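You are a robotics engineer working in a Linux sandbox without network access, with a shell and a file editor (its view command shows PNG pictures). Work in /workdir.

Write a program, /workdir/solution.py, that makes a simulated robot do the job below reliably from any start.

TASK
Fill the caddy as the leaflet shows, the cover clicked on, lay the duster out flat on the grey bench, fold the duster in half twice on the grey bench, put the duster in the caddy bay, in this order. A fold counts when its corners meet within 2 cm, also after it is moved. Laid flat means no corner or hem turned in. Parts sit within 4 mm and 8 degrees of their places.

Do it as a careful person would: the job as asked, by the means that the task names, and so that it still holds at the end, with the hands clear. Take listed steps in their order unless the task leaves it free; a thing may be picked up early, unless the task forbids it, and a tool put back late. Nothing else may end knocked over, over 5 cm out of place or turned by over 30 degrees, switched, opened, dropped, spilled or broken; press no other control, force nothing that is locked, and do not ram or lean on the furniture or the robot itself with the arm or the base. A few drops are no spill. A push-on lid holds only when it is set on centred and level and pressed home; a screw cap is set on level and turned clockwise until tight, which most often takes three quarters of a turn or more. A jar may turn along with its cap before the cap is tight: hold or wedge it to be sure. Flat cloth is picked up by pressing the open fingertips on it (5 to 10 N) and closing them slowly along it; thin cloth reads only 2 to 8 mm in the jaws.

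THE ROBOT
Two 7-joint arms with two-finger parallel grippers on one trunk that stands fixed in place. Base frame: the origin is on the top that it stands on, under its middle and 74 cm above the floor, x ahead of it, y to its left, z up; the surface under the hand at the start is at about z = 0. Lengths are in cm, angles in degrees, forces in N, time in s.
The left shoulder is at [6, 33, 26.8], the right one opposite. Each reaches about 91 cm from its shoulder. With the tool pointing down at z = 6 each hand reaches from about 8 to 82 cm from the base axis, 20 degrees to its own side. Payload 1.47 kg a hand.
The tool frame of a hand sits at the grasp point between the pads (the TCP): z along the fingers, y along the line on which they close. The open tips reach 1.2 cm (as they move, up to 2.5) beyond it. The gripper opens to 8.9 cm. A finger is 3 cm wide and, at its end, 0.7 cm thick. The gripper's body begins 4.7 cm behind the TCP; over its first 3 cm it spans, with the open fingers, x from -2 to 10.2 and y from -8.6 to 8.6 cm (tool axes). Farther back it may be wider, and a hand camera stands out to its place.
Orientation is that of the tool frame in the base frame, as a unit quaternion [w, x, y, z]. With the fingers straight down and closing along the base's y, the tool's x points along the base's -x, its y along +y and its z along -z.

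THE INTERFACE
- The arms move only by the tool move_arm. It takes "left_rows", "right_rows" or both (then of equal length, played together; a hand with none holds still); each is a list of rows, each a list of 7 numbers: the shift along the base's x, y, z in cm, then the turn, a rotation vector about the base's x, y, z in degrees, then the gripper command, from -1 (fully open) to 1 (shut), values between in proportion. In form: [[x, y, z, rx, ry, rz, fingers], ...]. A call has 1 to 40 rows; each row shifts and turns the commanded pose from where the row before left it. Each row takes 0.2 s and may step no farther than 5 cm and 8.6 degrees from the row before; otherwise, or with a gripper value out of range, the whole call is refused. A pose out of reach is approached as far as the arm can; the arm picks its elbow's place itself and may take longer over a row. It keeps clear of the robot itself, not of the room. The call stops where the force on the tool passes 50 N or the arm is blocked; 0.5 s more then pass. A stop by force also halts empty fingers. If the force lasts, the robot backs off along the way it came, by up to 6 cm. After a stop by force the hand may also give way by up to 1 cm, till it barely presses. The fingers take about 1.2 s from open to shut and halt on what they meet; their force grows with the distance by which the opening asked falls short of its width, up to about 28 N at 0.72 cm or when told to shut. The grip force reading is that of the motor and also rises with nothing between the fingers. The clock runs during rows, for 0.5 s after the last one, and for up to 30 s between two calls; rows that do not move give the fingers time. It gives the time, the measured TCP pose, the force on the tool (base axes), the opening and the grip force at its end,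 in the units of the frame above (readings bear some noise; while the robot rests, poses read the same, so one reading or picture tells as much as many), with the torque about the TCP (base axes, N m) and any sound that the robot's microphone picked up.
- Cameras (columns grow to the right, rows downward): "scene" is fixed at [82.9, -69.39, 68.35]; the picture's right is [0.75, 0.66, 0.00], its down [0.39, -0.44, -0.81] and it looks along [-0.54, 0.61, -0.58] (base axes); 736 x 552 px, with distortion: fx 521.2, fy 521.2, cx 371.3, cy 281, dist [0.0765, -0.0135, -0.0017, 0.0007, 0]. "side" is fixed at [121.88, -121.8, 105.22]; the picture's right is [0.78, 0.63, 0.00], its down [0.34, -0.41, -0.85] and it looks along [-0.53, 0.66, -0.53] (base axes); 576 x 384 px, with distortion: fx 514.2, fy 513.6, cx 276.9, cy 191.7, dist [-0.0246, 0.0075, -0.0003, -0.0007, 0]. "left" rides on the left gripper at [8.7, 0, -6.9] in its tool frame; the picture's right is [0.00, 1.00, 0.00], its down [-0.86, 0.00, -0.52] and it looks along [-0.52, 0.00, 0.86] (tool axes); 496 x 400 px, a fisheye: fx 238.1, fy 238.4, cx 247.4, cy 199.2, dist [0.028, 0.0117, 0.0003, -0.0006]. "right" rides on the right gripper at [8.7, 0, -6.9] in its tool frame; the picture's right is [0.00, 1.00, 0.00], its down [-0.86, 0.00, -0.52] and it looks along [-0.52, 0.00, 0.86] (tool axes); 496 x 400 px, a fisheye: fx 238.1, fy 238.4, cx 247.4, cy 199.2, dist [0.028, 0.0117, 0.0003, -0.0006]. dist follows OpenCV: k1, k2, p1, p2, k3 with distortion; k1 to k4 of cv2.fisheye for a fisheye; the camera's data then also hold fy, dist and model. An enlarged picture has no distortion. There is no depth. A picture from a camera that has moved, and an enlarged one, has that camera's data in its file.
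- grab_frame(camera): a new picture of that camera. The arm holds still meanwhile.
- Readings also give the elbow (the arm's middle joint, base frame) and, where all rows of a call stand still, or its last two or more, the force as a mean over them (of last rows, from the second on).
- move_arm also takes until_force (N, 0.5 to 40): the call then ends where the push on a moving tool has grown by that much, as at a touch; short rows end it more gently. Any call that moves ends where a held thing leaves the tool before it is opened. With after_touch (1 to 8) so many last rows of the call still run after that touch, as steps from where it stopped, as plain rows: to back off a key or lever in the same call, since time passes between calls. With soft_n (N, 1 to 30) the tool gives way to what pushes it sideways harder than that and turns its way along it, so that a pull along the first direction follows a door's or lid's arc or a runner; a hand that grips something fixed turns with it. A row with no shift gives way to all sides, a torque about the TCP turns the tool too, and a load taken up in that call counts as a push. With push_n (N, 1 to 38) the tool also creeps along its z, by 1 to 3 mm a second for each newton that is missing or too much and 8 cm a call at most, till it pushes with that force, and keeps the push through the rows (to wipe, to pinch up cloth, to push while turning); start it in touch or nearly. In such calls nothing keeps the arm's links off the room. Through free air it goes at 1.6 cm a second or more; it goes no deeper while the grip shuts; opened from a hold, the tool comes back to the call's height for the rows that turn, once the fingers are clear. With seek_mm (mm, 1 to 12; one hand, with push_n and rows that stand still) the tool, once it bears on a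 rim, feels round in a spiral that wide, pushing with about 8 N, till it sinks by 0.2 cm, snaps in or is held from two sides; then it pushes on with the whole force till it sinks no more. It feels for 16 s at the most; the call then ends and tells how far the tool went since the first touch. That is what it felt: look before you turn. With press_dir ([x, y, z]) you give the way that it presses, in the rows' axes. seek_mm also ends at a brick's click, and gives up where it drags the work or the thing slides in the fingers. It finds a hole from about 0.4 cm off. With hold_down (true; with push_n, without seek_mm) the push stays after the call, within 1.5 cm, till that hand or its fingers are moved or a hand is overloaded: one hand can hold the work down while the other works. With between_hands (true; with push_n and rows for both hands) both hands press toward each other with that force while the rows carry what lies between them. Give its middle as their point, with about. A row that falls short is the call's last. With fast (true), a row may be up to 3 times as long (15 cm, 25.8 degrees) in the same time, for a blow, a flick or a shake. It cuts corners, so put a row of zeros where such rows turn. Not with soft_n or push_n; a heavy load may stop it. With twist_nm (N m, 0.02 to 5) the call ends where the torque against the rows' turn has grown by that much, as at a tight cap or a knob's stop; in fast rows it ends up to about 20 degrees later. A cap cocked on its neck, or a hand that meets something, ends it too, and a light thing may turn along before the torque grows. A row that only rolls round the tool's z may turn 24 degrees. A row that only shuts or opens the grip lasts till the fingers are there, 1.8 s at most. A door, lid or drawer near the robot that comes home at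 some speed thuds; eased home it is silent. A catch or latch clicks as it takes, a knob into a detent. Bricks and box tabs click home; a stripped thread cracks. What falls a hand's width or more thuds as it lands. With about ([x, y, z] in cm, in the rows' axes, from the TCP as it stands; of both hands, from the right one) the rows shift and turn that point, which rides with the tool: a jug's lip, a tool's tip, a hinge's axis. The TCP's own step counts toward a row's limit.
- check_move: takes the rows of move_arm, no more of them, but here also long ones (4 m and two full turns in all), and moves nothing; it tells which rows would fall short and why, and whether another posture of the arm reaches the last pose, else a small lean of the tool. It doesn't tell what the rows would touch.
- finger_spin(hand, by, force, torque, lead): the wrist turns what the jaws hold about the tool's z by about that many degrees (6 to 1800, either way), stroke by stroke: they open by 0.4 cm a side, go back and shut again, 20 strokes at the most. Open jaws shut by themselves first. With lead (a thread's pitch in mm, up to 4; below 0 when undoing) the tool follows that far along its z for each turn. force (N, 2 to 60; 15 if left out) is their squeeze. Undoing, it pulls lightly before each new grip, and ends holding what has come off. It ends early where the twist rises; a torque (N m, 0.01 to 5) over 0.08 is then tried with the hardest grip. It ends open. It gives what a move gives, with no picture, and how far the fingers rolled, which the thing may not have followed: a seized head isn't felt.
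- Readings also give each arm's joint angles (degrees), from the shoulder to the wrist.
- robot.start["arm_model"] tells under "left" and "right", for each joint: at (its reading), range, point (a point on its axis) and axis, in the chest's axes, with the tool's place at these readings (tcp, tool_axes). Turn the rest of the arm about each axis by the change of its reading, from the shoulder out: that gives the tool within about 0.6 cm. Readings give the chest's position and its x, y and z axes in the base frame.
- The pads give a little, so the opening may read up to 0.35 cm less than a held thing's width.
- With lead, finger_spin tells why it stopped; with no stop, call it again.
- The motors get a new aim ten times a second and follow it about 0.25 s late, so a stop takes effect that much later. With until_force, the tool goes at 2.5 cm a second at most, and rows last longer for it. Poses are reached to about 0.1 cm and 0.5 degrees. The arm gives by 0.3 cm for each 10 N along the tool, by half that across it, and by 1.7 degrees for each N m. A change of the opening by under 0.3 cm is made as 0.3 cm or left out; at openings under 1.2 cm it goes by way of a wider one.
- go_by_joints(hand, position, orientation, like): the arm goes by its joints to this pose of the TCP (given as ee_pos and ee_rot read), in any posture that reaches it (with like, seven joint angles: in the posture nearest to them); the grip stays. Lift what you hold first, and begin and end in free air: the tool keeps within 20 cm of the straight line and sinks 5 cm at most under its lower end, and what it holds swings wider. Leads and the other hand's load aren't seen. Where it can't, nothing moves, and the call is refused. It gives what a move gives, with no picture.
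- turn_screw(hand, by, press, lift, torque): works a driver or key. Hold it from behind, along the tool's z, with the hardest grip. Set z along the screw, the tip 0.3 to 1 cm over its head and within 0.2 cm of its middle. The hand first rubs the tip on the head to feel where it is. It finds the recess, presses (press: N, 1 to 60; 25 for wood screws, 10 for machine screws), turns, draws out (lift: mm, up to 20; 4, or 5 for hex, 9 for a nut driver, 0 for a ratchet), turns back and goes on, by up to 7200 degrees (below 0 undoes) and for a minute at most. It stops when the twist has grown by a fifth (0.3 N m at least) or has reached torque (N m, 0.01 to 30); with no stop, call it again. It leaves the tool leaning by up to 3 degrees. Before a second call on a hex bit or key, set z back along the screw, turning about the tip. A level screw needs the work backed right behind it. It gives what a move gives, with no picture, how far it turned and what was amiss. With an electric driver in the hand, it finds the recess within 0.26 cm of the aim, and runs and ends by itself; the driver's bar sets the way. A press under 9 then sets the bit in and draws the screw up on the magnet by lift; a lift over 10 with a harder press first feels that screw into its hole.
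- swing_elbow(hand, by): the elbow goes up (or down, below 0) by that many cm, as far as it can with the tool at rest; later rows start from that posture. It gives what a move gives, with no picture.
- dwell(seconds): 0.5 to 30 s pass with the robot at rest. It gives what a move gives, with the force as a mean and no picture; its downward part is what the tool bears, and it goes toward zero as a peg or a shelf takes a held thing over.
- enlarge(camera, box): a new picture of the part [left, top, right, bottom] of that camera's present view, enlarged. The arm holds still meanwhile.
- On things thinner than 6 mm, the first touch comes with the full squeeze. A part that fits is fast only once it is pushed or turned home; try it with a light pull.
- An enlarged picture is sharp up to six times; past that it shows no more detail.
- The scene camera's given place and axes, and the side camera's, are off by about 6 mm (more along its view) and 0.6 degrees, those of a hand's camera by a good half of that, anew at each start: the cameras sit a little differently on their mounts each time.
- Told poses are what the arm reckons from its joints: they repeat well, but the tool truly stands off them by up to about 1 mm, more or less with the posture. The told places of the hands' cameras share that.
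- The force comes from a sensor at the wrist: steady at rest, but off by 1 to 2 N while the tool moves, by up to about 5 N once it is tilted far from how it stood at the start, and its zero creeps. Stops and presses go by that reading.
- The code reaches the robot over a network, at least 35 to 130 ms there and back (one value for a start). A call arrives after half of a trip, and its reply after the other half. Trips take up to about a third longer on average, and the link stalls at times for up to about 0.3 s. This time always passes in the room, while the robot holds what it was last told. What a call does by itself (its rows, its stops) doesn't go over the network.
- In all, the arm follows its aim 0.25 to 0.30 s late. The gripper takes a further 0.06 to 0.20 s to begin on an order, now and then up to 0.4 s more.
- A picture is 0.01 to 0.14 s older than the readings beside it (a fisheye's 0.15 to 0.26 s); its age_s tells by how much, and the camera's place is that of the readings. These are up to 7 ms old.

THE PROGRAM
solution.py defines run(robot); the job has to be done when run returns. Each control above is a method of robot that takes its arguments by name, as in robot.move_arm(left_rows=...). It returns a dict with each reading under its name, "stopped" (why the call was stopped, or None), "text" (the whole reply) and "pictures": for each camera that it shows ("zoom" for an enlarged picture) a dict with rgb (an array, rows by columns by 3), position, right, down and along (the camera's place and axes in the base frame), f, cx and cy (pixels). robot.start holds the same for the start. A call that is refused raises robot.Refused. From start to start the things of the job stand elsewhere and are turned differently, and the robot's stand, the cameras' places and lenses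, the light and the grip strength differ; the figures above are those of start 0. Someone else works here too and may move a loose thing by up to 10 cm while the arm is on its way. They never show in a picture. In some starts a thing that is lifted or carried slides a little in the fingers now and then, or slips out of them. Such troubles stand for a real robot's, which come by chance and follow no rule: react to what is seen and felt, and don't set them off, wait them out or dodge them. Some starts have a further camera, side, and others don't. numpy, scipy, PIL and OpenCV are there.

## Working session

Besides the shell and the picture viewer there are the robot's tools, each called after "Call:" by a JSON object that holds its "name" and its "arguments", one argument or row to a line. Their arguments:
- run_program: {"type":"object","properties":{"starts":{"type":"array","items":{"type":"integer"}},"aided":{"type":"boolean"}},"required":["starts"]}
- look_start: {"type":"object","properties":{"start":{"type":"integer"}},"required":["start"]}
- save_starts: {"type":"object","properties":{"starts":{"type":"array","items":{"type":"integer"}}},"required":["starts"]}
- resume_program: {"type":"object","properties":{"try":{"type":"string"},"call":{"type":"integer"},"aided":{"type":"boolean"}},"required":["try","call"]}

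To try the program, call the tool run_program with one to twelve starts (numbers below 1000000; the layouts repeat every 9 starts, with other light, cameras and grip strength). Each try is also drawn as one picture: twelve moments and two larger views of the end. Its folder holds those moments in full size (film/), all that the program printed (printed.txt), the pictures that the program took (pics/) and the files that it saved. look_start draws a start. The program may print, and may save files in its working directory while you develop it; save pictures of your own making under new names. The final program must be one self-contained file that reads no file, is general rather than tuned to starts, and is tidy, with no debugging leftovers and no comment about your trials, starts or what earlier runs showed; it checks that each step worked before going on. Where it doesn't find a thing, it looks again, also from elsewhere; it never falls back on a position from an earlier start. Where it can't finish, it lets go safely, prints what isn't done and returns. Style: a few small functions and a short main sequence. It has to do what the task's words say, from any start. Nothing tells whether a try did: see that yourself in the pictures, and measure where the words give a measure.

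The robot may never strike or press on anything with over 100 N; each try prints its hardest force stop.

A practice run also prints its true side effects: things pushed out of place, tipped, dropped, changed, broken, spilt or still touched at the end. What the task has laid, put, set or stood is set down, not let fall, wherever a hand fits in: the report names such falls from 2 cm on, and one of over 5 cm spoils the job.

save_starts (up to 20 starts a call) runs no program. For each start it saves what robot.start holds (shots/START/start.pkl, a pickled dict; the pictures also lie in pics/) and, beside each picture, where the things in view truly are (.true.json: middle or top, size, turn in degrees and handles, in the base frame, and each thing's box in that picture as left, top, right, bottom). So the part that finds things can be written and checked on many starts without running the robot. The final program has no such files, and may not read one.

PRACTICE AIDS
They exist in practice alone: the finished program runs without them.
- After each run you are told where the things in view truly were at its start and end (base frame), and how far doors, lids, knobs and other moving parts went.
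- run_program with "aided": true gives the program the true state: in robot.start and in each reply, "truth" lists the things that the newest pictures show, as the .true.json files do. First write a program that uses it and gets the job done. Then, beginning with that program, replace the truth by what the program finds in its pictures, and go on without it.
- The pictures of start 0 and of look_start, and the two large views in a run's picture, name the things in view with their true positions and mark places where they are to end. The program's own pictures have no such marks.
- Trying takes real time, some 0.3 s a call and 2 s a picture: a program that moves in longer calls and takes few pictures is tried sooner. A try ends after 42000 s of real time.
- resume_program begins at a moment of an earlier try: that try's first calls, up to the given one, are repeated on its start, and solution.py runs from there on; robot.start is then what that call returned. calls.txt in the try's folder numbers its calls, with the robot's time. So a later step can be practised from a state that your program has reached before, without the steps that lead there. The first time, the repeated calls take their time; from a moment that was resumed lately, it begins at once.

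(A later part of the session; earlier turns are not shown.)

```bash
cd /workdir && cat src/a_base.py src/b_arm.py
```

```text
"""Fill the cleaning caddy, then spread, fold and stow the duster.

Lengths are in cm, angles in degrees and forces in N, all in the robot's base frame.
"""
from collections import namedtuple
from itertools import combinations, compress, islice, permutations, product

import cv2
import numpy as np
from scipy.ndimage import gaussian_filter, map_coordinates, minimum_filter1d
from scipy.spatial import ConvexHull
from scipy.spatial.transform import Rotation

HANDS = ('left', 'right')
UP = np.array([0., 0., 1.])
OPEN = 8.9
HOVER = 20.
AMPLE = 2.5
PARK = {'left': ((50, 48, 45), 90), 'right': ((16, -68, 48), 180)}
# Posts are upright cylinders that the arms keep clear of: x, y, radius, top.
MAST = [(0, 0, 6, 10), (5, 0, 4, 10), (-1, 0, 3.5, 30), (-5, 0, 5, 85)]


class Setback(Exception):
    """A step didn't work; the robot looks again and retries."""


# ---------------------------------------------------------------- geometry

def unit(v):
    return np.asarray(v, float) / np.linalg.norm(v, axis=-1, keepdims=True)


def heading(angle):
    return np.array([np.cos(np.radians(angle)), np.sin(np.radians(angle)), 0.])


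def bearing(v):
    return np.degrees(np.arctan2(v[1], v[0]))


def at_height(p, z):
    return np.array([p[0], p[1], z], float)


def turn(axis, angle):
    return cv2.Rodrigues(np.radians(angle) * np.asarray(axis, float))[0]


def lean(toward, angle):
    """The turn that tips an upright thing toward a heading."""
    return turn(heading(toward + 90), angle)


def down(yaw, tilt=0.):
    """Tool axes with the fingers down, the camera behind the heading and the wrist tipped along it."""
    return lean(yaw, tilt) @ turn(UP, yaw) @ np.diag([-1., 1., -1.])


def tip_length(width):
    """How far the fingertips reach beyond the TCP at an opening."""
    return np.sqrt(5.5 ** 2 - (width / 2 - .9) ** 2) - 3


def by_tips(tips, axes, width):
    """The waypoint (TCP, tool axes, opening) that puts the fingertips at a place."""
    return tips - tip_length(width) * axes[:, 2], axes, width


# ---------------------------------------------------------------- arms

class Arm:
    """Kinematics and rough shape of one arm, for many postures at once."""

    def __init__(self, model, chest):
        self.at = np.array(model['at'])
        self.range = np.array(model['range'])
        self.points = np.array(model['point']) + chest
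        self.axes = np.array([unit(axis) for axis in model['axis']])
        self.tcp = np.array(model['tcp']) + chest
        self.tool = Rotation.from_matrix(np.array(model['tool_axes']).T).as_matrix()
        self.shoulder = self.points[0]

    def forward(self, q):
        """The TCP, the tool's axes, and each joint's point and axis."""
        spin, shift = np.tile(np.eye(3), (len(q), 1, 1)), np.zeros((len(q), 3))
        points, axes = [], []
        for point, axis, angle in zip(self.points, self.axes, np.radians(q - self.at).T):
            points.append(spin @ point + shift)
            axes.append(spin @ axis)
            cross = np.cross(np.eye(3), axis)
            spin = spin @ (np.eye(3) + np.multiply.outer(np.sin(angle), cross)
                           + np.multiply.outer(1 - np.cos(angle), cross @ cross))
            shift = points[-1] - spin @ point
        return spin @ self.tcp + shift, spin @ self.tool, np.stack(points, 1), np.stack(axes, 1)

    def reach(self, q, p, axes, rounds=3, free=np.ones(7)):
        """The postures that least joint motion leads to, and by how much they miss."""
        for _ in range(rounds):
            tcp, tool, points, pivots = self.forward(q)
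            gain = np.concatenate([np.cross(pivots, tcp[:, None] - points) / 30, pivots], 2) * free[:, None]
            miss = np.c_[(p - tcp) / 30, np.cross(tool, axes, axis=1).sum(2) / 2]
            step = (gain @ np.linalg.solve(gain.swapaxes(1, 2) @ gain + 1e-3 * np.eye(6), miss[..., None]))[..., 0]
            q = q + np.degrees(step / np.maximum(1, 2 * np.abs(step).max(1, keepdims=True)))
        return q, 30 * np.linalg.norm(miss, axis=1)

    def upright(self, p, axes):
        """The postures with the elbow straight up that reach these poses."""
        q = np.tile([0., 0, 0, 125, 0, 55, 0], (len(p), 1))
        q[:, 0] = bearing((p - 20 * axes[:, :, 2] - self.shoulder).T) * self.axes[0, 2]
        roll = self.forward(q)[1].swapaxes(1, 2) @ axes
        q[:, 6] = bearing([roll[:, 0, 0] + roll[:, 1, 1], roll[:, 1, 0] - roll[:, 0, 1]])
        q[:, 6] *= np.sign(self.axes[6] @ self.tool[:, 2])
        q = self.reach(q, p, axes, 12, np.array([1, 1, 0, 1, 1, 1, 1]))[0]
        q[:, 6] = (q[:, 6] + 180) % 360 - 180
        return q

    def balls(self, q, width):
        """Balls (x, y, z, radius) that cover the fingers (the first four), the hand and the arm."""
        tcp, tool, points, axes = self.forward(q)
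        knuckle, back = np.interp(width, [0, 4, OPEN], [4.4, 6.1, 7.7]), np.interp(width, [0, 4, OPEN], [4.4, 5.1, 7])
        half = [(0, width / 2 + .2, tip_length(width) - 1.4, 1.4), (0, width / 2 + .8, -2.4, 1.5),
                (0, knuckle, -back, 1), (.4, 2.6, -7.4, 2.9), (0, 1.6, -12.5, 3.9)]
        hand = np.array([(x, side * y, z, r) for x, y, z, r in half for side in (1, -1)]
                        + [(-3.7, 0, -10, 2.6), (9.2, 0, -8.3, 1.9), (5.5, 0, -10.7, 1.2), (0, 0, -18, 4.3),
                           (0, 0, -24.7, 5)])
        wrist, elbow = points[:, 5], points[:, 3]
        back = axes[:, 4] * np.sign(((elbow - wrist) * axes[:, 4]).sum(1, keepdims=True))
        links = [wrist + k * back for k in (0, 10, 20, 30)] + [elbow, (points[:, 2] + self.shoulder) / 2]
        links += [points[:, 0] + k * axes[:, 1] for k in (-8, 8)] + [points[:, 0] - k * UP for k in (0, 10, 20)]
        centres = np.concatenate([tcp[:, None] + hand[:, :3] @ tool.swapaxes(1, 2), np.stack(links, 1)], 1)
        return centres, np.r_[hand[:, 3], 6.5, 6, 6, 7, 7.5, 8, 7, 7, 9, 8.8, 9]

    def ease(self, q):
        """How far (in cm, roughly) a posture is from a joint's end, a stretched arm or an elbow far behind."""
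        tcp, _, points, _ = self.forward(q)
        slack = np.minimum(q - self.range[:, 0], self.range[:, 1] - q).min(1)
        out, elbow = (tcp - self.shoulder)[:, :2], (points[:, 3] - self.shoulder)[:, :2]
        behind = np.linalg.norm(elbow, axis=1) * ((out * elbow).sum(1) < 0)
        return np.min([(slack - 5) / 4, (q[:, 3] - 38) / 8, (np.abs(q[:, 5]) - 8) / 4, (13.5 - behind) / 2,
                       (points[:, 3, 2] - 30) / 2], 0)


def between(start, end, share):
    """Waypoints part of the way from start to end."""
    swing = Rotation.from_matrix(end[1] @ start[1].swapaxes(-1, -2)).as_rotvec()
    return (start[0] + share * (end[0] - start[0]), Rotation.from_rotvec(share * swing).as_matrix() @ start[1],
            start[2] + share * (end[2] - start[2]))


def steps_needed(start, end, length, angle):
    swing = Rotation.from_matrix(end[1] @ start[1].swapaxes(-1, -2)).magnitude()
    shift = np.linalg.norm(end[0] - start[0], axis=-1)
    return int(np.ceil(max(np.max(shift) / length, np.degrees(np.max(swing)) / angle, 1)))


def gap(one, other):
    """The least distance between two sets of balls."""
    (a, ra), (b, rb) = one, other
    square = (a ** 2).sum(-1)[..., None] + (b ** 2).sum(-1)[..., None, :] - 2 * a @ b.swapaxes(-1, -2)
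    return (np.sqrt(np.maximum(square, 0)) - ra[:, None] - rb).min((-1, -2))


def post_gap(balls, posts):
    centres, radii = balls
    posts = np.array(posts, float)
    aside = np.linalg.norm(centres[:, :, None, :2] - posts[:, :2], axis=3) - posts[:, 2]
    above = centres[:, :, None, 2] - posts[:, 3]
    return (np.hypot(np.maximum(aside, 0), np.maximum(above, 0)) - radii[:, None]).min((1, 2))


class Rig:
    """Plans and makes the arms' moves. A stroke gives each hand that takes part a list of waypoints."""

    def __init__(self, robot):
        self.robot, self.now = robot, robot.start
        chest = np.array(robot.start['chest position'])
        self.arms = {h: Arm(robot.start['arm_model'][h], chest) for h in HANDS}
        self.asked = {h: self.width(h) for h in HANDS}
        self.rest = {h: (np.array(p, float), down(yaw), OPEN) for h, (p, yaw) in PARK.items()}
        self.posts, self.sounds = {}, ''
        self.chance, self.whim = np.random.default_rng(0), 0

    def width(self, hand):
        return self.now[hand + '_grip_width']

    def pose(self, hand):
        axes = Rotation.from_quat(np.roll(self.now[hand + '_ee_rot'], -1)).as_matrix()
        return np.array(self.now[hand + '_ee_pos']), axes, self.asked[hand]

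    def posture(self, hand, waypoint):
        return self.arms[hand].upright(waypoint[0][None], waypoint[1][None])

    def sweep(self, paths, ignore=()):
        """Steps through many paths for each hand, all with the same openings.

        Yields the balls of both arms, and the room that each moving one has on its own.
        """
        paths = {h: [(np.array([path[k][0] for path in many]), np.array([path[k][1] for path in many]), way[2])
                     for k, way in enumerate(many[0])] for h, many in paths.items()}
        posts = sum((group for name, group in self.posts.items() if name not in ignore), MAST)
        q = {h: self.arms[h].upright(*path[0][:2]) for h, path in paths.items()}
        balls, room = {h: self.arms[h].balls(self.posture(h, self.rest[h]), OPEN) for h in HANDS}, {}
        for k in range(len(next(iter(paths.values())))):
            legs = {h: (path[max(k - 1, 0)], path[k]) for h, path in paths.items()}
            count = max(steps_needed(*leg, 5, 20) for leg in legs.values())
            for share in np.arange(1, count + 1) / count:
                for h, leg in legs.items():
                    p, axes, width = between(*leg, share)
                    q[h], miss = self.arms[h].reach(q[h], p, axes)
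                    balls[h] = centres, radii = self.arms[h].balls(q[h], width)
                    own = gap((centres[:, :15], radii[:15]), (centres[:, -6:], radii[-6:]))
                    room[h] = np.min([self.arms[h].ease(q[h]), np.where(miss > .3, -miss, np.inf), own,
                                      post_gap(balls[h], posts) - .3, 2 * ((centres[..., 2] - radii)[:, 4:-3].min(1) - 1)], 0)
                yield balls['left'], balls['right'], room

    def margins(self, strokes, ignore=()):
        """The least room that each stroke leaves."""
        steps = self.sweep({h: [stroke[h] for stroke in strokes] for h in strokes[0]}, ignore)
        return np.min([np.min([gap(left, right), *room.values()], 0) for left, right, room in steps], 0)

    def choose(self, options, ignore=()):
        """Of (cost, stroke, ...) options, the one that best weighs its cost against the room it leaves, if any is safe.

        The whim blurs the costs, so that a retry goes about it in another way.
        """
        best, top, groups = None, -np.inf, {}
        options = sorted(((cost + self.whim * self.chance.random(), *rest) for cost, *rest in options), key=lambda o: o[0])
        for k, option in enumerate(options):
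            kind = str([(h, [way[2] for way in path]) for h, path in option[1].items()])
            groups.setdefault((k // 200, kind), []).append(option)
        for group in groups.values():
            if AMPLE - group[0][0] > top:
                room = self.margins([option[1] for option in group], ignore)
                worth = np.where(room > 0, np.minimum(room, AMPLE) - [option[0] for option in group], -np.inf)
                if worth.max() > top:
                    best, top = group[worth.argmax()], worth.max()
        return best

    def pairs(self, paths):
        """The best (cost, stroke) options for both hands that can be made of each hand's (cost, path) options."""
        fit = {}
        for hand, options in paths.items():
            room = self.margins([{hand: path} for _, path in options]) if options else np.zeros(0)
            fit[hand] = sorted(compress(options, room > 0), key=lambda option: option[0])[:50]
            if not fit[hand]:
                return []
        steps = self.sweep({hand: [path for _, path in options] for hand, options in fit.items()})
        least = np.min([np.minimum(gap((left[0][:, None], left[1]), right), np.minimum.outer(room['left'], room['right']))
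                        for left, right, room in steps], 0).ravel()
        options = [(left[0] + right[0], {'left': left[1], 'right': right[1]}) for left, right in product(*map(fit.get, HANDS))]
        order = np.argsort([cost for cost, _ in options] - np.minimum(least, AMPLE))
        return [options[k] for k in order if least[k] > 0][:40]

    def follow(self, stroke, pace=3., **how):
        """Moves through the waypoints in straight lines, pace cm to a row. Tells why it stopped, if it did."""
        last, rows = {h: self.pose(h) for h in stroke}, {h: [] for h in stroke}
        for ways in zip(*stroke.values()):
            count = max(steps_needed(last[h], way, pace, min(8, 4 * pace)) for h, way in zip(stroke, ways))
            for h, (p, axes, width) in zip(stroke, ways):
                swing = Rotation.from_matrix(axes @ last[h][1].T).as_rotvec(degrees=True)
                rows[h] += [[*(p - last[h][0]) / count, *swing / count, w]
                            for w in np.linspace(last[h][2], width, count + 1)[1:]]
                last[h] = p, axes, width
        return self.play(rows, **how)

    def play(self, rows, **how):
        """Plays rows of shift, turn and opening."""
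        for first in range(0, len(next(iter(rows.values()))), 40):
            part = {h: np.array(rows[h][first:first + 40], float) for h in rows}
            self.asked.update({h: part[h][-1, 6] for h in part})
            self.now = self.robot.move_arm(**{h + '_rows': np.c_[r[:, :6], np.clip(1 - 2 * r[:, 6] / OPEN, -1, 1)].tolist()
                                              for h, r in part.items()}, **how)
            self.sounds += self.now.get('heard', '')
            if self.now['stopped'] or 'out of reach' in self.now['text']:
                return self.now['stopped'] or 'out of reach'
        return None

    def move(self, stroke, pace=3., least=-1, **how):
        """Follows a stroke to its end, or to a touch if asked. What the fingers hold is lost at an opening under least."""
        for ways in zip(*stroke.values()):
            for _ in range(3):
                stopped = self.follow({hand: [way] for hand, way in zip(stroke, ways)}, pace, **how)
                if min(map(self.width, stroke)) < least:
                    raise Setback('it slipped out of the fingers')
                if 'left the tool' not in str(stopped):
                    break
            if stopped and not how:
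                raise Setback(stopped)

    def grip(self, hands, width):
        return self.play({h: [[0, 0, 0, 0, 0, 0, width]] for h in hands})

    def rise(self):
        """Lifts each hand that is still low."""
        poses = {h: self.pose(h) for h in HANDS}
        low = {h: [(at_height(p, HOVER), axes, width)] for h, (p, axes, width) in poses.items() if p[2] < HOVER - 3}
        if low:
            self.follow(low)

    def let_go(self):
        """Sets down whatever the hands hold, and lifts them."""
        held = {h: self.pose(h) for h in HANDS if self.asked[h] == 0 and self.width(h) > .25}
        if held:
            self.follow({h: [(at_height(p, 3), axes, 0)] for h, (p, axes, _) in held.items()}, .5, until_force=4)
            self.grip(held, min(OPEN, max(map(self.width, held)) + 2.5))
        self.rise()

    def jump(self, hand, waypoint):
        """Takes an empty hand by its joints to a waypoint, ending with the elbow up."""
        start, end = np.array(self.now[hand + '_joint angles']), self.posture(hand, waypoint)[0]
        if np.abs(end - start).max() < 8 and np.linalg.norm(self.pose(hand)[0] - waypoint[0]) < .3:
            return
        postures = np.linspace(start, end, 2 + int(abs(end[0] - start[0]) / 65))[1:]
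        places, tools = self.arms[hand].forward(postures)[:2]
        places[-1], tools[-1] = waypoint[:2]
        for p, axes, like in zip(places, tools, postures):
            quaternion = np.roll(Rotation.from_matrix(axes).as_quat(), 1)
            self.now = self.robot.go_by_joints(hand=hand, position=p.tolist(), orientation=quaternion.tolist(),
                                               like=like.tolist())
            if self.now['stopped']:
                raise Setback(self.now['stopped'])

    def begin(self, stroke):
        """Brings the hands to a stroke's first waypoints and parks the one that has no part in it."""
        self.rise()
        if len(stroke) == 2:
            self.jump('left', self.rest['left'])
        for hand in sorted(HANDS[::-1], key=lambda h: h in stroke):
            self.jump(hand, stroke[hand][0] if hand in stroke else self.rest[hand])
        for hand, path in stroke.items():
            if abs(self.asked[hand] - path[0][2]) > .2:
                self.grip([hand], path[0][2])

    def take_up(self, options, ignore=()):
        """Chooses a stroke and begins it, passing over those whose start the robot refuses."""
        options = list(options)
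        for _ in range(5):
            option = self.choose(options, ignore)
            if option is None:
                raise Setback('no safe way for the arms')
            try:
                self.begin(option[1])
                return option
            except self.robot.Refused:
                hand, path = next(iter(option[1].items()))
                options = [o for o in options if hand not in o[1] or np.abs(o[1][hand][0][1] - path[0][1]).max() > .3]
        raise Setback('the robot finds no way to the start')
```

```bash
cd /workdir && cat src/g_duster.py src/e_eyes.py && cat dev/spy.py dev/cspy.py
```

```text
# ---------------------------------------------------------------- seeing the duster

SIDE = 29.6
PITCH = .25


def evenly(points):
    """Points PITCH cm apart round a closed line."""
    points = np.vstack([points, points[:1]])
    marks = np.r_[0, np.cumsum(np.linalg.norm(np.diff(points, axis=0), axis=1))]
    return np.stack([np.interp(np.arange(0, marks[-1], PITCH), marks, values) for values in points.T], 1)


def trace(views, around, radius):
    """The outline, on the bench, of the largest yellow patch that the views agree on."""
    across = np.arange(-radius, radius, radius / 250)
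    grid = np.stack(np.meshgrid(around[0] + across, around[1] + across, [.3]), -1)[:, :, 0]
    cuts = []
    for view in views:
        ray = view.local(grid)
        above_fingers = ray[..., 1] < .16 * ray[..., 2]
        cuts.append(np.where(above_fingers, view.read('yellow', view.project(grid)), np.nan))
    mask = (np.fmin.reduce(cuts) > .5) & (np.isfinite(cuts).sum(0) > 1)
    lines = cv2.findContours(mask.astype(np.uint8), cv2.RETR_EXTERNAL, cv2.CHAIN_APPROX_NONE)[0]
    line = max(lines, key=cv2.contourArea, default=[])
    if len(line) * radius / 250 < SIDE:
        return None
    return evenly(gaussian_filter(grid[line[::-1, 0, 1], line[::-1, 0, 0]] * (1, 1, 0), (1, 0), mode='wrap'))


def middle(outline):
    return (outline.min(0) + outline.max(0)) / 2


def see_duster(eyes):
    """The duster's outline, counter-clockwise. It is looked for where it was last, then all over the bench."""
    for place in [eyes.duster, eyes.duster, (30, 0, 0), (35, 30, 0), (30, -30, 0)]:
        for _ in range(3):
            outline = trace(eyes.look(np.array(place), 52, 3, distance=48), place, 30)
            if outline is None:
                break
            seen_whole = np.linalg.norm(outline - place, axis=1).max() < 25
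            place = eyes.duster = middle(outline)
            if seen_whole:
                return outline
    raise Setback('the duster is not to be found')


def box_of(outline, along):
    """The corners of the quadrangle that an outline follows, and how far it strays from it.

    They run counter-clockwise; the side from the first to the second is the one that faces along the direction.
    """
    corners = np.c_[cv2.boxPoints(cv2.minAreaRect(outline[:, :2].astype(np.float32))), np.zeros(4)]
    corners = np.roll(corners, -np.argmax(unit(corners + np.roll(corners, -1, 0) - 2 * corners.mean(0)) @ along), 0)
    for band in (2, 1):
        sides = []
        for start, end in zip(corners, np.roll(corners, -1, 0)):
            way = unit(end - start)
            share, off = (outline - start) @ way / np.linalg.norm(end - start), (outline - start) @ np.cross(way, UP)
            near = outline[(np.abs(share - .5) < .45) & (np.abs(off) < band), :2]
            if len(near) < 10:
                return corners, np.inf
            dx, dy, x, y = cv2.fitLine(near, cv2.DIST_HUBER, .2, .01, .01)[:, 0]
            sides.append(np.cross((x, y, 1), (x + dx, y + dy, 1)))
        corners = np.cross(np.roll(sides, 1, 0), sides)
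        corners = corners / corners[:, 2:] * (1, 1, 0)
    apart = np.linalg.norm(evenly(corners)[:, None] - outline, axis=2)
    return corners, max(apart.min(0).max(), apart.min(1).max())


def tips_of(outline):
    """The outline's pointed places: how like a corner each is, where it is, and the ways that its edges run."""
    def edges_at(length):
        return [unit(np.roll(outline, k * int(length / PITCH), 0) - outline) for k in (-1, 1)]

    def angles(length):
        ahead, behind = edges_at(length)
        return np.degrees(np.arctan2(np.cross(ahead, behind)[:, 2], (ahead * behind).sum(1))) % 360

    sharp, wide, ways = angles(1), angles(3), edges_at(4.5)
    blend = (sharp + wide) / 2
    for k in np.nonzero((blend == minimum_filter1d(blend, int(5 / PITCH), mode='wrap')) & (blend < 145))[0]:
        yield -(abs(sharp[k] - 95) + abs(wide[k] - 90)) / 40, outline[k], [way[k] for way in ways]


def lanes(eyes):
    """The best free squares between the things on the bench: cost, middle and direction away from the robot."""
    rims, found = {}, []
    for name, piece in (('caddy', SHAPES['caddy'][0]), ('board', SHAPES['board'][1])):
        p, axes = eyes.poses[name]
        rims[name] = evenly(p + piece.points[[0, 2, 6, 4]] @ axes.T)[::4] * (1, 1, 0)
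    feet = [(*arm.shoulder[:2], 7) for arm in eyes.rig.arms.values()] + [post[:3] for post in MAST]
    rims['robot'] = np.array([(x, y, 0) + r * heading(a) for x, y, r in feet for a in range(0, 360, 30)])
    bench = ConvexHull(np.vstack(list(rims.values()))[:, :2]).equations
    middles = np.array(list(product(range(15, 60), range(-30, 31), [0.])))
    for yaw in bearing(eyes.poses['caddy'][1][:, 0]) + np.arange(0, 360, 7.5):
        if heading(yaw)[0] < .45:
            continue
        axes = turn(UP, yaw)
        room = {name: np.abs((rim - middles[:, None]) @ axes).max(2).min(1) - SIDE / 2 for name, rim in rims.items()}
        over = (middles[:, :2] @ bench[:, :2].T + bench[:, 2] + np.abs(bench[:, :2] @ axes[:2]).sum(1) * SIDE / 2).max(1)
        cost = np.maximum(over - 3, 0) + sum(weight * np.maximum(wish - room[name], 0) for name, wish, weight in (
            ('board', 1, 3), ('caddy', 1.5, 3), ('caddy', 6, .1), ('robot', 16, .3)))
        found.append((cost.min(), middles[cost.argmin()], heading(yaw)))
    return sorted(found, key=lambda lane: lane[0])[:6]


class Eyes:
    """Looks with the hands' cameras, and keeps the poses of the things found."""

    def __init__(self, rig):
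        self.rig, self.poses, self.looks, self.duster = rig, {}, 0, np.array([30., 0, 0])
        self.fix = {h: np.zeros(6) for h in HANDS}
        self.first = {h: (rig.pose(h), self.shoot(h)) for h in HANDS}

    def shoot(self, hand, target=None, span=None):
        """The hand camera's whole view, or an enlarged one of span cm round a target."""
        if span is None:
            return View(self.rig.robot.grab_frame(camera=hand)['pictures'][hand], hand, self.fix[hand])
        (then, first), now = self.first[hand], self.rig.pose(hand)
        point, size = then[0] + then[1] @ now[1].T @ (target - now[0]), np.array(first.rgb.shape[1::-1])
        half = min(first.picture['f'] * np.arctan(span / 2 / np.linalg.norm(point - first.origin)), size[1] / 2 - 10)
        middle = np.clip(first.project(point), half, size - 1 - half)
        box = np.r_[middle - half, middle + half].astype(int).tolist()
        return View(self.rig.robot.enlarge(camera=hand, box=box)['pictures']['zoom'], hand, self.fix[hand])

    def look(self, target, span=None, count=2, hands=HANDS, distance=38):
        """Views of a place from different sides, and from others at each call."""
        views, taken, self.looks = [], [], self.looks + 1
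        for _ in range(count):
            options = []
            for hand, yaw, tilt in product(hands, range(0, 360, 30), (-10, 10, 30)):
                axes = down(yaw, tilt)
                p = target - axes @ ((8.7, 0, -6.9) + distance * np.array([-.33, 0, .945]))
                cost = (sum(3 * max(0, heading(yaw) @ heading(other) + .5) for other in taken) + (tilt + 10) / 30
                        + heading(yaw) @ heading(137 * self.looks) / 3)
                if p[0] > 12 and abs(p[1]) < 55:
                    options.append((cost, {hand: [(p, axes, OPEN)]}, hand, yaw))
            _, _, hand, yaw = self.rig.take_up(options)
            taken.append(yaw)
            views.append(self.shoot(hand, target, span))
        return views

    def note(self, name, pose):
        self.poses[name], self.rig.posts[name] = pose, list(posts_of(name, pose))

    def survey(self):
        """Finds the caddy and the board, and from the caddy's outline how the cameras sit on the hands."""
        views = [view for hand, y in zip(HANDS, (20, -20))
                 for view in self.look(np.array([33, y, 0]), hands=[hand], distance=50)]
        for name in ('caddy', 'board'):
            pose, score = find(views, name, (35, 0), 65)
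            if score < SURE[name] / 2:
                raise Setback(f'the {name} is not in sight')
            self.note(name, pose)
        pose = self.poses['caddy']
        views = [view for hand in HANDS for view in self.look(pose[0], 42, 3, [hand])]
        pose, score = fit(views, SHAPES['caddy'], pose, FLAT, [1.5, 1, .6, .3, .2, .15], list(self.fix.values()))
        if score < SURE['caddy']:
            raise Setback('the caddy is not clear to see')
        self.note('caddy', pose)
        self.search('board', [], [self.poses['board'][0]])
        return True

    def spot(self, names, place):
        """Looks round a place, notes those of the things that lie there, and tells which they are."""
        views = self.look(at_height(place, 3), 36)
        fits = {name: find(views, name, place, 17) for name in names}
        found = [name for name in names if fits[name][1] > SURE[name]]
        for name in found:
            self.note(name, fits[name][0])
        return found

    def search(self, name, others, places):
        """Looks for a thing at likely places, then all over the bench."""
        grid = sorted(product((18, 38, 58), range(-40, 41, 20)), key=lambda p: np.hypot(*(p - places[0][:2])))
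        for place in places * 2 + grid:
            try:
                if name in self.spot([name, *others], place):
                    return
            except (Setback, self.rig.robot.Refused):
                continue
        raise Setback(f'the {name} is not to be found')

    def review_caddy(self):
        """Looks at the caddy's seats and notes where it now stands. Gives the views."""
        pose = self.poses['caddy']
        views = self.look(pose[0] + pose[1] @ (-8, 0, 4), 38)
        pose, score = fit(views, SHAPES['caddy'], pose, FLAT, [3, 2, 1, .6, .3, .2, .15])
        if score > SURE['caddy']:
            self.note('caddy', pose)
        else:
            self.search('caddy', [], [pose[0]])
        return views

    def confirm(self, hand, name):
        """Checks from where the hand is that a thing has stayed in its place."""
        pieces, (p, axes) = SHAPES[name], self.poses[name]
        view = self.shoot(hand, p + axes @ pieces[0].middle, 12 + np.ptp(pieces[0].points))
        pose, score = fit([view], pieces, (p, axes), FLAT, [1, .6, .3, .2])
        if score < .3 or np.linalg.norm(pose[0] - p) > .65:
            raise Setback(f'the {name} has moved')

# ---- dev spy
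import builtins, pickle, time
np.set_printoptions(precision=2,suppress=True,linewidth=200)
_LOG=open('log.txt','w'); _RIG=[]; _VIEWS=[]
def note(*a): builtins.print('[%.0f #%d]'%(_RIG[0].now['t'],_N[0]) if _RIG else '',*a,file=_LOG,flush=True)
def print(*a): note('PRINT',*a); builtins.print(*a)
_N=[0]
def _wrap(owner,name,show):
    f=owner[name] if isinstance(owner,dict) else getattr(owner,name)
    def g(*a,**k):
        r=f(*a,**k); show(r,*a,**k); return r
    if isinstance(owner,dict): owner[name]=g
    else: setattr(owner,name,g)
class _Robot:
    def __init__(s,r): s._r=r; s.start=r.start; s.Refused=r.Refused
    def __getattr__(s,n):
        def f(**k):
            _N[0]+=1
            try: x=getattr(s._r,n)(**k)
            except s.Refused as e: note('REFUSED',n,{a:np.round(b,1).tolist() if a!='hand' else b for a,b in k.items() if 'rows' not in a},str(e)[:100]); raise
            s.last=x
            ex=[l[:160] for l in x['text'].split('\n') if not l.startswith(('t:','left_','right_','chest','hardest','head pan','stops so','stopped','left joints','right joints'))] if n in('move_arm','go_by_joints') else []
            if n in('move_arm','go_by_joints') and (x['stopped'] or ex or len([a for a in k if 'rows' not in a]) and n=='move_arm'):
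                note(' ',n,{a:b for a,b in k.items() if 'rows' not in a and n=='move_arm'},*[f"{h[0]} {np.array(x[h+'_ee_pos'])} F{np.array(x[h+'_force']).round(1)} w{x[h+'_grip_width']}" for h in HANDS if h+'_rows' in k or k.get('hand')==h],(x['stopped'] or '')[:60],*ex)
            return x
        return f
_wrap(Rig,'__init__',lambda r,s,*a:_RIG.append(s))
_IN=[0]
_find=find
def find(views,name,*a):
    _IN[0]=1; r=_find(views,name,*a); _IN[0]=0
    note('find',name,r[0] and r[0][0],r[0] and 'yaw %.0f up %.2f'%(bearing(r[0][1][:,0]),r[0][1][2,2]),'%.2f'%r[1]); return r
_wrap(globals(),'fit',lambda r,views,pieces,pose,*a:_IN[0] or note('fit',len(views),[n for n in SHAPES if SHAPES[n] is pieces or SEATED[n] is pieces],r[0][0]-pose[0],'%.2f'%r[1]))
_wrap(Eyes,'shoot',lambda v,s,h,*a:_VIEWS.append(dict(n=_N[0],hand=h,pic=v.picture,fix=v.fix.copy(),truth=s.rig.robot.last.get('truth'),poses=dict(s.poses))))
_wrap(Rig,'choose',lambda r,s,*a,**k:r and len(next(iter(r[1].values())))>1 and note('chose %.2f'%r[0],list(r[1]),'room',s.margins([r[1]],*a[1:],**k)))
_run=run
def run(robot):
    t0=time.time()
    try: _run(_Robot(robot))
    finally:
        note('END real %.0f'%(time.time()-t0)); pickle.dump(_VIEWS,open('views.pkl','wb'))

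# ---- dev cloth spy
_P={}
def _truth():
    for t in _RIG[0].robot.last.get('truth') or []:
        if t['name']=='duster': return t
def _rel(t):
    c=np.array(t['own_corners']); D=np.linalg.norm(c[:,None,:2]-c[:,:2],axis=2)
    return 'open %.2f top %.1f '%(t['lies_open'],t['top_z'])+str(c.round(1).tolist()).replace(' ','')+' d '+str(np.sort(D[np.triu_indices(4,1)]).round(1))
def _saw(r,eyes):
    t=_truth(); _VIEWS[-1]['outline']=r
    note('SEE',t and _rel(t))
_wrap(globals(),'see_duster',_saw)
_wrap(globals(),'box_of',lambda r,*a:note('BOX',str(r[0][:,:2].round(1).tolist()).replace(' ',''),'stray %.1f'%r[1]))
for _n in ('spread','handle'): _wrap(globals(),_n,lambda r,*a,n=_n:note('DID',n))
def _who(p):
    t=_truth()
    if not t: return '?'
    d=np.linalg.norm(np.array(t['own_corners'])*(1,1,0)-p,axis=1); return 'c%d:%.1f'%(d.argmin(),d.min())
_wrap(globals(),'hem_ends',lambda G,rig,outline:note('TIPS',*['%.1f %s'%(s,_who(p)) for s,p,_ in tips_of(outline)]))
_wrap(globals(),'spreads',lambda o,rig,sq,tips:note('TRY',*[_who(t[1]) for t in tips],len(o)))
_EV=[]
def _ev(kind,**k): _EV.append(dict(kind=kind,n=_N[0],par={a:globals()[a] for a in _P.get('names',())},**k)); pickle.dump(_EV,open('events.pkl','wb'))
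_pinch=pinch
def pinch(rig,stroke,layers):
    t=_truth()
    try: _pinch(rig,stroke,layers)
    finally: _ev('pinch',layers=layers,stroke=stroke,truth=t,w={h:rig.width(h) for h in stroke},pose={h:rig.pose(h) for h in stroke})
_wrap(globals(),'see_duster',lambda r,eyes:_ev('see',outline=r,truth=_truth()))
def resume_from(path):
    def fill(rig,eyes):
        D=pickle.load(open(path,'rb'))
        for v in D: eyes.fix[v['hand']][:]=v['fix']
        for n,p in D[-1]['poses'].items(): eyes.note(n,p)
        return True
    globals()['fill_caddy']=fill
```

```bash
cd /workdir && cat src/f_parts.py && cat src/d_things.py
```

```text
# ---------------------------------------------------------------- filling the caddy

# In the leaflet's order: the grip's height on the upright part, how much of its foot the fingers leave free,
# its seat in the caddy, and what it goes onto.
Part = namedtuple('Part', 'grip foot seat onto')
PARTS = {'bottle': Part(7.1, .4, (-10, 6.9, .6), 'caddy'),
         'cover': Part(3.1, .3, (-10, 6.9, 9.15), 'bottle'),
         'black marker': Part(9, .1, (-12.35, 1.2, .6), 'caddy'),
         'orange marker': Part(9, .1, (-8, 1.2, .6), 'caddy'),
         'eraser': Part(1.9, 1.5, (-9.9, -5.6, .6), 'caddy')}
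# What shows of a part in its seat.
SEATED = {**SHAPES, 'eraser': [block('red', 6.9, 3.55, 1.2, 3.15)]}
TILTS = sorted({side * tilt for side in (1, -1) for tilt in (0, 20, 35, 45, 55, 65, 90, 110, 135, 160)})
STILL = [0] * 7
GRIPPED = .8


def seat(eyes, name):
    p, axes = eyes.poses['caddy']
    return p + axes @ PARTS[name].seat, axes @ turn(UP, 90)


def slant(axes):
    """The angle in radians by which the z of some axes is off straight down."""
    return np.arccos(np.clip(-axes[2, 2], -1, 1))


def depth(name, axes, point):
    """How far a part that is turned so reaches below one of its points."""
    return max(point @ axes[2], *(((point - piece.points) @ axes[2]).max() for piece in SHAPES[name]))


def passes(rig, name, feet, reach):
    """Whether a part whose foot takes this way clears all that stands about."""
    way = np.concatenate([np.linspace(*leg, 40) for leg in zip(feet, feet[1:])])
    posts = np.array([post for other, posts in rig.posts.items() if other != name for post in posts])
    aside = np.linalg.norm(way[:, None, :2] - posts[:, :2], axis=2) - posts[:, 2]
    return not ((aside < reach + .8) & (way[:, 2:] < posts[:, 3] + .5)).any()


def grasps(name, start, end, grip):
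    """The ways to hold a part that is turned so at the start and the end: tool axes in its frame, TCP and width."""
    for yaw, tilt in product(range(0, 360, 90 if name == 'eraser' else 15), TILTS):
        hold = down(yaw, tilt)
        ups = start[2] @ hold, end[2] @ hold
        if ups[0][2] < -.6 and ups[1][2] < -.4 and max(abs(ups[0][1]), abs(ups[1][1])) < (.4 if name == 'eraser' else .2):
            width = round(np.ptp(SHAPES[name][0].points @ hold[:, 1]), 1)
            deepest = min((PARTS[name].foot + 1.5 * abs(up[0]) - depth(name, axes, grip)) / up[2]
                          for up, axes in zip(ups, (start, end)))
            yield hold, grip - max(tip_length(width) - deepest, 0) * hold[:, 2], width


def transfers(rig, name, pose, goal, spins):
    """The strokes that could take a part from a pose to a goal, which may be spun about its own axis."""
    body, upright = SHAPES[name][0], min(pose[1][2, 2], goal[1][2, 2]) > .9
    grip = PARTS[name].grip * UP if upright else body.middle
    for (hold, tcp, width), level in product(grasps(name, pose[1], goal[1], grip), (9, 15)):
        first, start = pose[1] @ hold, pose[0] + pose[1] @ tcp
        back, opening = first[:, 2] / first[2, 2], min(width + 1.7, OPEN)
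        hanging = max(depth(name, axes, tcp) for _, axes in (pose, goal))
        lifted = start + 4 * UP
        high = lifted + max(level + hanging - lifted[2], 0) * back
        feet = np.array([lifted, high, at_height(goal[0] + goal[1] @ tcp, high[2])]) - (pose[1] @ tcp if upright else hanging * UP)
        if not passes(rig, name, feet[1 - upright:], np.ptp(body.points[:, :2]) / 2 if upright else hanging + 2):
            continue
        pick = [(start + rise * back, first, opening) for rise in (max(HOVER - start[2], 9), 5.5, 0)]
        for hand, spin in product(HANDS, spins):
            axes = goal[1] @ turn(UP, spin)
            end, last = goal[0] + axes @ tcp, axes @ hold
            swing = Rotation.from_matrix(last @ first.T).magnitude()
            path = pick + [(lifted, first, width), (high, first, width), (at_height(end, high[2]), last, width),
                           (end, last, width), (end - 6 * last[:, 2], last, opening)]
            if swing < 3:
                yield 1.6 * slant(first) + .8 * slant(last) + swing / 3 + level / 20 + width, {hand: path}, hand


def rests(rig, eyes, name):
    """Free places on the board and in the bay, and the poses in which a part could be put down there."""
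    body = SHAPES[name][0]
    tumbles = [(0, 90)] if 'marker' in name else [(0, 0), (0, 90)] + [(0, -90), (90, 0), (-90, 0)] * (name == 'eraser')
    places = ('board', (-4, -4, .9)), ('board', (4, -4, .9)), ('caddy', (6, 0, .6))
    for tumble, (thing, place), yaw in product(tumbles, places, range(0, 360, 45)):
        place, axes = eyes.poses[thing][0] + eyes.poses[thing][1] @ place, turn(UP, yaw) @ turn((*tumble, 0), 1)
        if thing == 'caddy' or passes(rig, name, [place, place], 4):
            yield place + depth(name, axes, body.middle) * UP - axes @ body.middle, axes


def plan_transfer(rig, eyes, name, ignore):
    """The strokes that take a part to its seat or else to a rest from where it can get there, and where they take it."""
    (p, axes), goal = eyes.poses[name], seat(eyes, name)
    spins = range(0, 360, 180 if name == 'eraser' else 30)
    if name != 'eraser' and axes[2, 2] < .9:
        axes = turn(UP, bearing(axes[:, 2])) @ lean(0, 180 - np.degrees(slant(axes)))
    options = list(transfers(rig, name, (p, axes), goal, spins))
    if rig.choose(options, ignore):
        return options, None
    for rest in rests(rig, eyes, name):
        options = list(transfers(rig, name, (p, axes), rest, [0]))
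        if rig.choose(options, ignore) and rig.choose(transfers(rig, name, rest, goal, spins), ignore):
            return options, rest
    raise Setback(f'no safe way to take the {name}')


def pick(rig, eyes, name, hand, path):
    """Closes the fingers on a part, looking on the way whether it's still there. Gives the rest of the path."""
    _, near, grasp, *onward = path
    eyes.confirm(hand, name)
    rig.move({hand: [near]})
    eyes.confirm(hand, name)
    rig.move({hand: [grasp]}, .5, until_force=5)
    short = (rig.pose(hand)[0] - grasp[0]) @ grasp[1]
    if np.linalg.norm(short) > 1.3:
        raise Setback(f'the fingers met something above the {name}')
    rig.grip([hand], 0)
    if abs(rig.width(hand) - onward[0][2]) > .6:
        raise Setback(f'the {name} is not in the fingers')
    return [(p + short[2] * axes[:, 2], axes, 0) for p, axes, _ in (grasp, *onward)]


def insert(rig, hand, waypoint):
    """Lowers a part till it bears, and feels for the hole if that is too high."""
    p, axes, _ = waypoint
    for force in (4, 6):
        rig.move({hand: [(p - 1.5 * UP, axes, 0)]}, .4, GRIPPED, until_force=force)
        if rig.pose(hand)[0][2] < p[2] + .5:
            return
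    rig.play({hand: [STILL] * 3}, push_n=10, seek_mm=5, press_dir=[0, 0, -1])


def transfer(rig, eyes, name):
    """Takes a part to its seat; if the way there is spoilt, it is put back."""
    ignore = name, 'caddy', PARTS[name].onto
    options, rest = plan_transfer(rig, eyes, name, ignore)
    _, stroke, hand = rig.take_up(options, ignore)
    grasp, lifted, high, over, placed, _ = pick(rig, eyes, name, hand, stroke[hand])
    try:
        rig.move({hand: [lifted, high, over]}, least=GRIPPED)
        if not rest and over[1][2, 2] < -.8:
            eyes.confirm(hand, 'caddy')
    except Setback:
        if rig.width(hand) > GRIPPED:
            rig.move({hand: [high, lifted]}, least=GRIPPED)
            insert(rig, hand, grasp)
        raise
    rig.sounds = ''
    insert(rig, hand, placed)
    rig.grip([hand], stroke[hand][-1][2])
    rig.move({hand: stroke[hand][-1:]})
    eyes.note(name, rest or seat(eyes, name))
    if rest:
        raise Setback(f'the {name} needs another grip')


def press_cover(rig, eyes):
    """Presses on the cover with the shut fingertips, ever harder, unless or until it is heard to snap on."""
    def clicked():
        return rig.sounds.rfind('snap') > rig.sounds.rfind('pop')

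    if clicked():
        return
    top = seat(eyes, 'cover')[0] + 3.4 * UP
    options = []
    for hand, yaw, tilt in product(HANDS, range(0, 360, 30), (0, 15)):
        axes = down(yaw, tilt)
        tips = top + 1.5 * np.sign(tilt) * axes[:, 0]
        options.append((tilt / 5, {hand: [by_tips(tips + rise * UP, axes, 0) for rise in (7, 1)]}, hand))
    _, stroke, hand = rig.take_up(options, ignore=('cover', 'bottle'))
    eyes.confirm(hand, 'caddy')
    rig.move(stroke)
    for force in (10, 18, 26, 33, 38):
        if not clicked():
            rig.play({hand: [STILL] * 8}, push_n=force, press_dir=[0, 0, -1])
    rig.rise()
    if not clicked() or not seated(eyes, 'cover'):
        raise Setback('the cover has not clicked on')


def seated(eyes, name):
    """Looks whether a part is in its seat."""
    views = eyes.review_caddy()
    pose, score = fit(views, SEATED[name], seat(eyes, name), LEVEL, [.6, .4, .25, .15])
    return score > .5 and np.abs(pose[0] - seat(eyes, name)[0]).max() < .5


def stow(rig, eyes, name):
    """Puts one part in its seat and looks whether it is there. On a later go it first looks where it has got to."""
    again = rig.whim > 0
    under_hand = min((rig.pose(hand)[0] for hand in HANDS), key=lambda p: p[2])
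    if not (again and seated(eyes, name)):
        if again or name not in eyes.poses:
            places = [eyes.poses[thing][0] for thing in (name, 'board', 'caddy') if thing in eyes.poses]
            eyes.search(name, list(PARTS)[list(PARTS).index(name) + 1:], [under_hand] * again + places)
        transfer(rig, eyes, name)
        if not seated(eyes, name):
            raise Setback(f'the {name} is not in its seat')
    eyes.note(name, seat(eyes, name))
    if name == 'cover':
        press_cover(rig, eyes)
    return True

# ---------------------------------------------------------------- things

def marker(colour):
    """The cap, and as much of the barrel as shows above a socket."""
    return [barrel(colour, (.68, 7.4), (.68, 11.1), (.5, 11.25)), barrel('white', (.66, 3.4), (.66, 7.4))]


# Each thing stands on its frame's origin, and is looked for by its first piece.
SHAPES = {
    'caddy': [block('teal', 28.05, 20.05, 0, .6), block('teal', 20.1, 20.1, 0, 2.55, x=4.05),
              barrel('teal', (2.42, .6), (2.42, 3.9), x=-10, y=6.85),
              barrel('orange', (1.1, .6), (1.1, 4.05), x=-8, y=1.2)],
    'board': [block('wood', 8.4, 2.9, .9, 3.75, x=4.3, y=5), block('green', 20, 20, .2, .9)],
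    'bottle': [barrel('blue', (1.87, 0), (1.87, 8.25), (1.3, 8.55)), barrel('white', (1.1, 8.55), (1.1, 9.8), (.67, 11.4))],
    'cover': [barrel('white', (1.45, 3.3), (1.45, 3.35))],
    'black marker': marker('dark'),
    'orange marker': marker('orange'),
    'eraser': [block('red', 6.9, 3.55, .7, 3.15), block('felt', 6.9, 3.5, 0, .7)],
}
# The ways in which a thing can lie besides upright, as turns about its x and y.
TUMBLES = {'bottle': [(0, 90)], 'black marker': [(0, 90)], 'orange marker': [(0, 90)],
           'eraser': [(90, 0), (180, 0), (0, 90)]}
# The score from which a fit counts.
SURE = {'caddy': .55, 'board': .45, 'bottle': .5, 'cover': .82, 'black marker': .53, 'orange marker': .53, 'eraser': .47}
FLAT = (3, 3, .01, .01, .01, 20)
LEVEL = (2, 2, 2, .01, .01, 20)
FREE = (2, 2, 2, 20, 20, 20)


def find(views, name, around, radius):
    """The pose of a thing that best fits the views, and its score."""
    pieces, best = SHAPES[name], (None, 0)
    spans = np.geomspace(max(np.ptp(piece.points) for piece in pieces) / 4 + .3, .2, 7)
    fixed = name in ('caddy', 'board')
    heights = pieces[0].middle[2:] if fixed else np.arange(.7, 13)
    for place, long_way in islice(spots(views, pieces[0], around, radius, heights), 12 if pieces[0].colour == 'dark' else 5):
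        for tumble, yaw, loose in product([(0, 0)] + TUMBLES.get(name, []), (long_way, long_way + 180),
                                          [FLAT] if fixed else [LEVEL, FREE]):
            axes = turn(UP, yaw) @ turn((*tumble, 0), 1)
            pose, score = fit(views, pieces, (place - axes @ pieces[0].middle, axes), loose, spans)
            if min((pose[0] + piece.points @ pose[1].T)[:, 2].min() for piece in pieces) < -.7:
                continue
            if score - .04 * (loose is FREE) > best[1]:
                best = pose, score - .04 * (loose is FREE)
    return best


def posts_of(name, pose):
    """Posts that cover a thing."""
    for piece in SHAPES[name]:
        points = pose[0] + piece.points @ pose[1].T
        ways = np.linalg.eigh(np.cov(points[:, :2].T))[1]
        radius, length = np.ptp(points[:, :2] @ ways, axis=0) / 2
        if points[:, 2].max() > 1:
            for along in np.linspace(radius - length, length - radius, round(2 * length / radius - 1)):
                yield *points.mean(0)[:2] + along * ways[:, 1], radius, points[:, 2].max()
```

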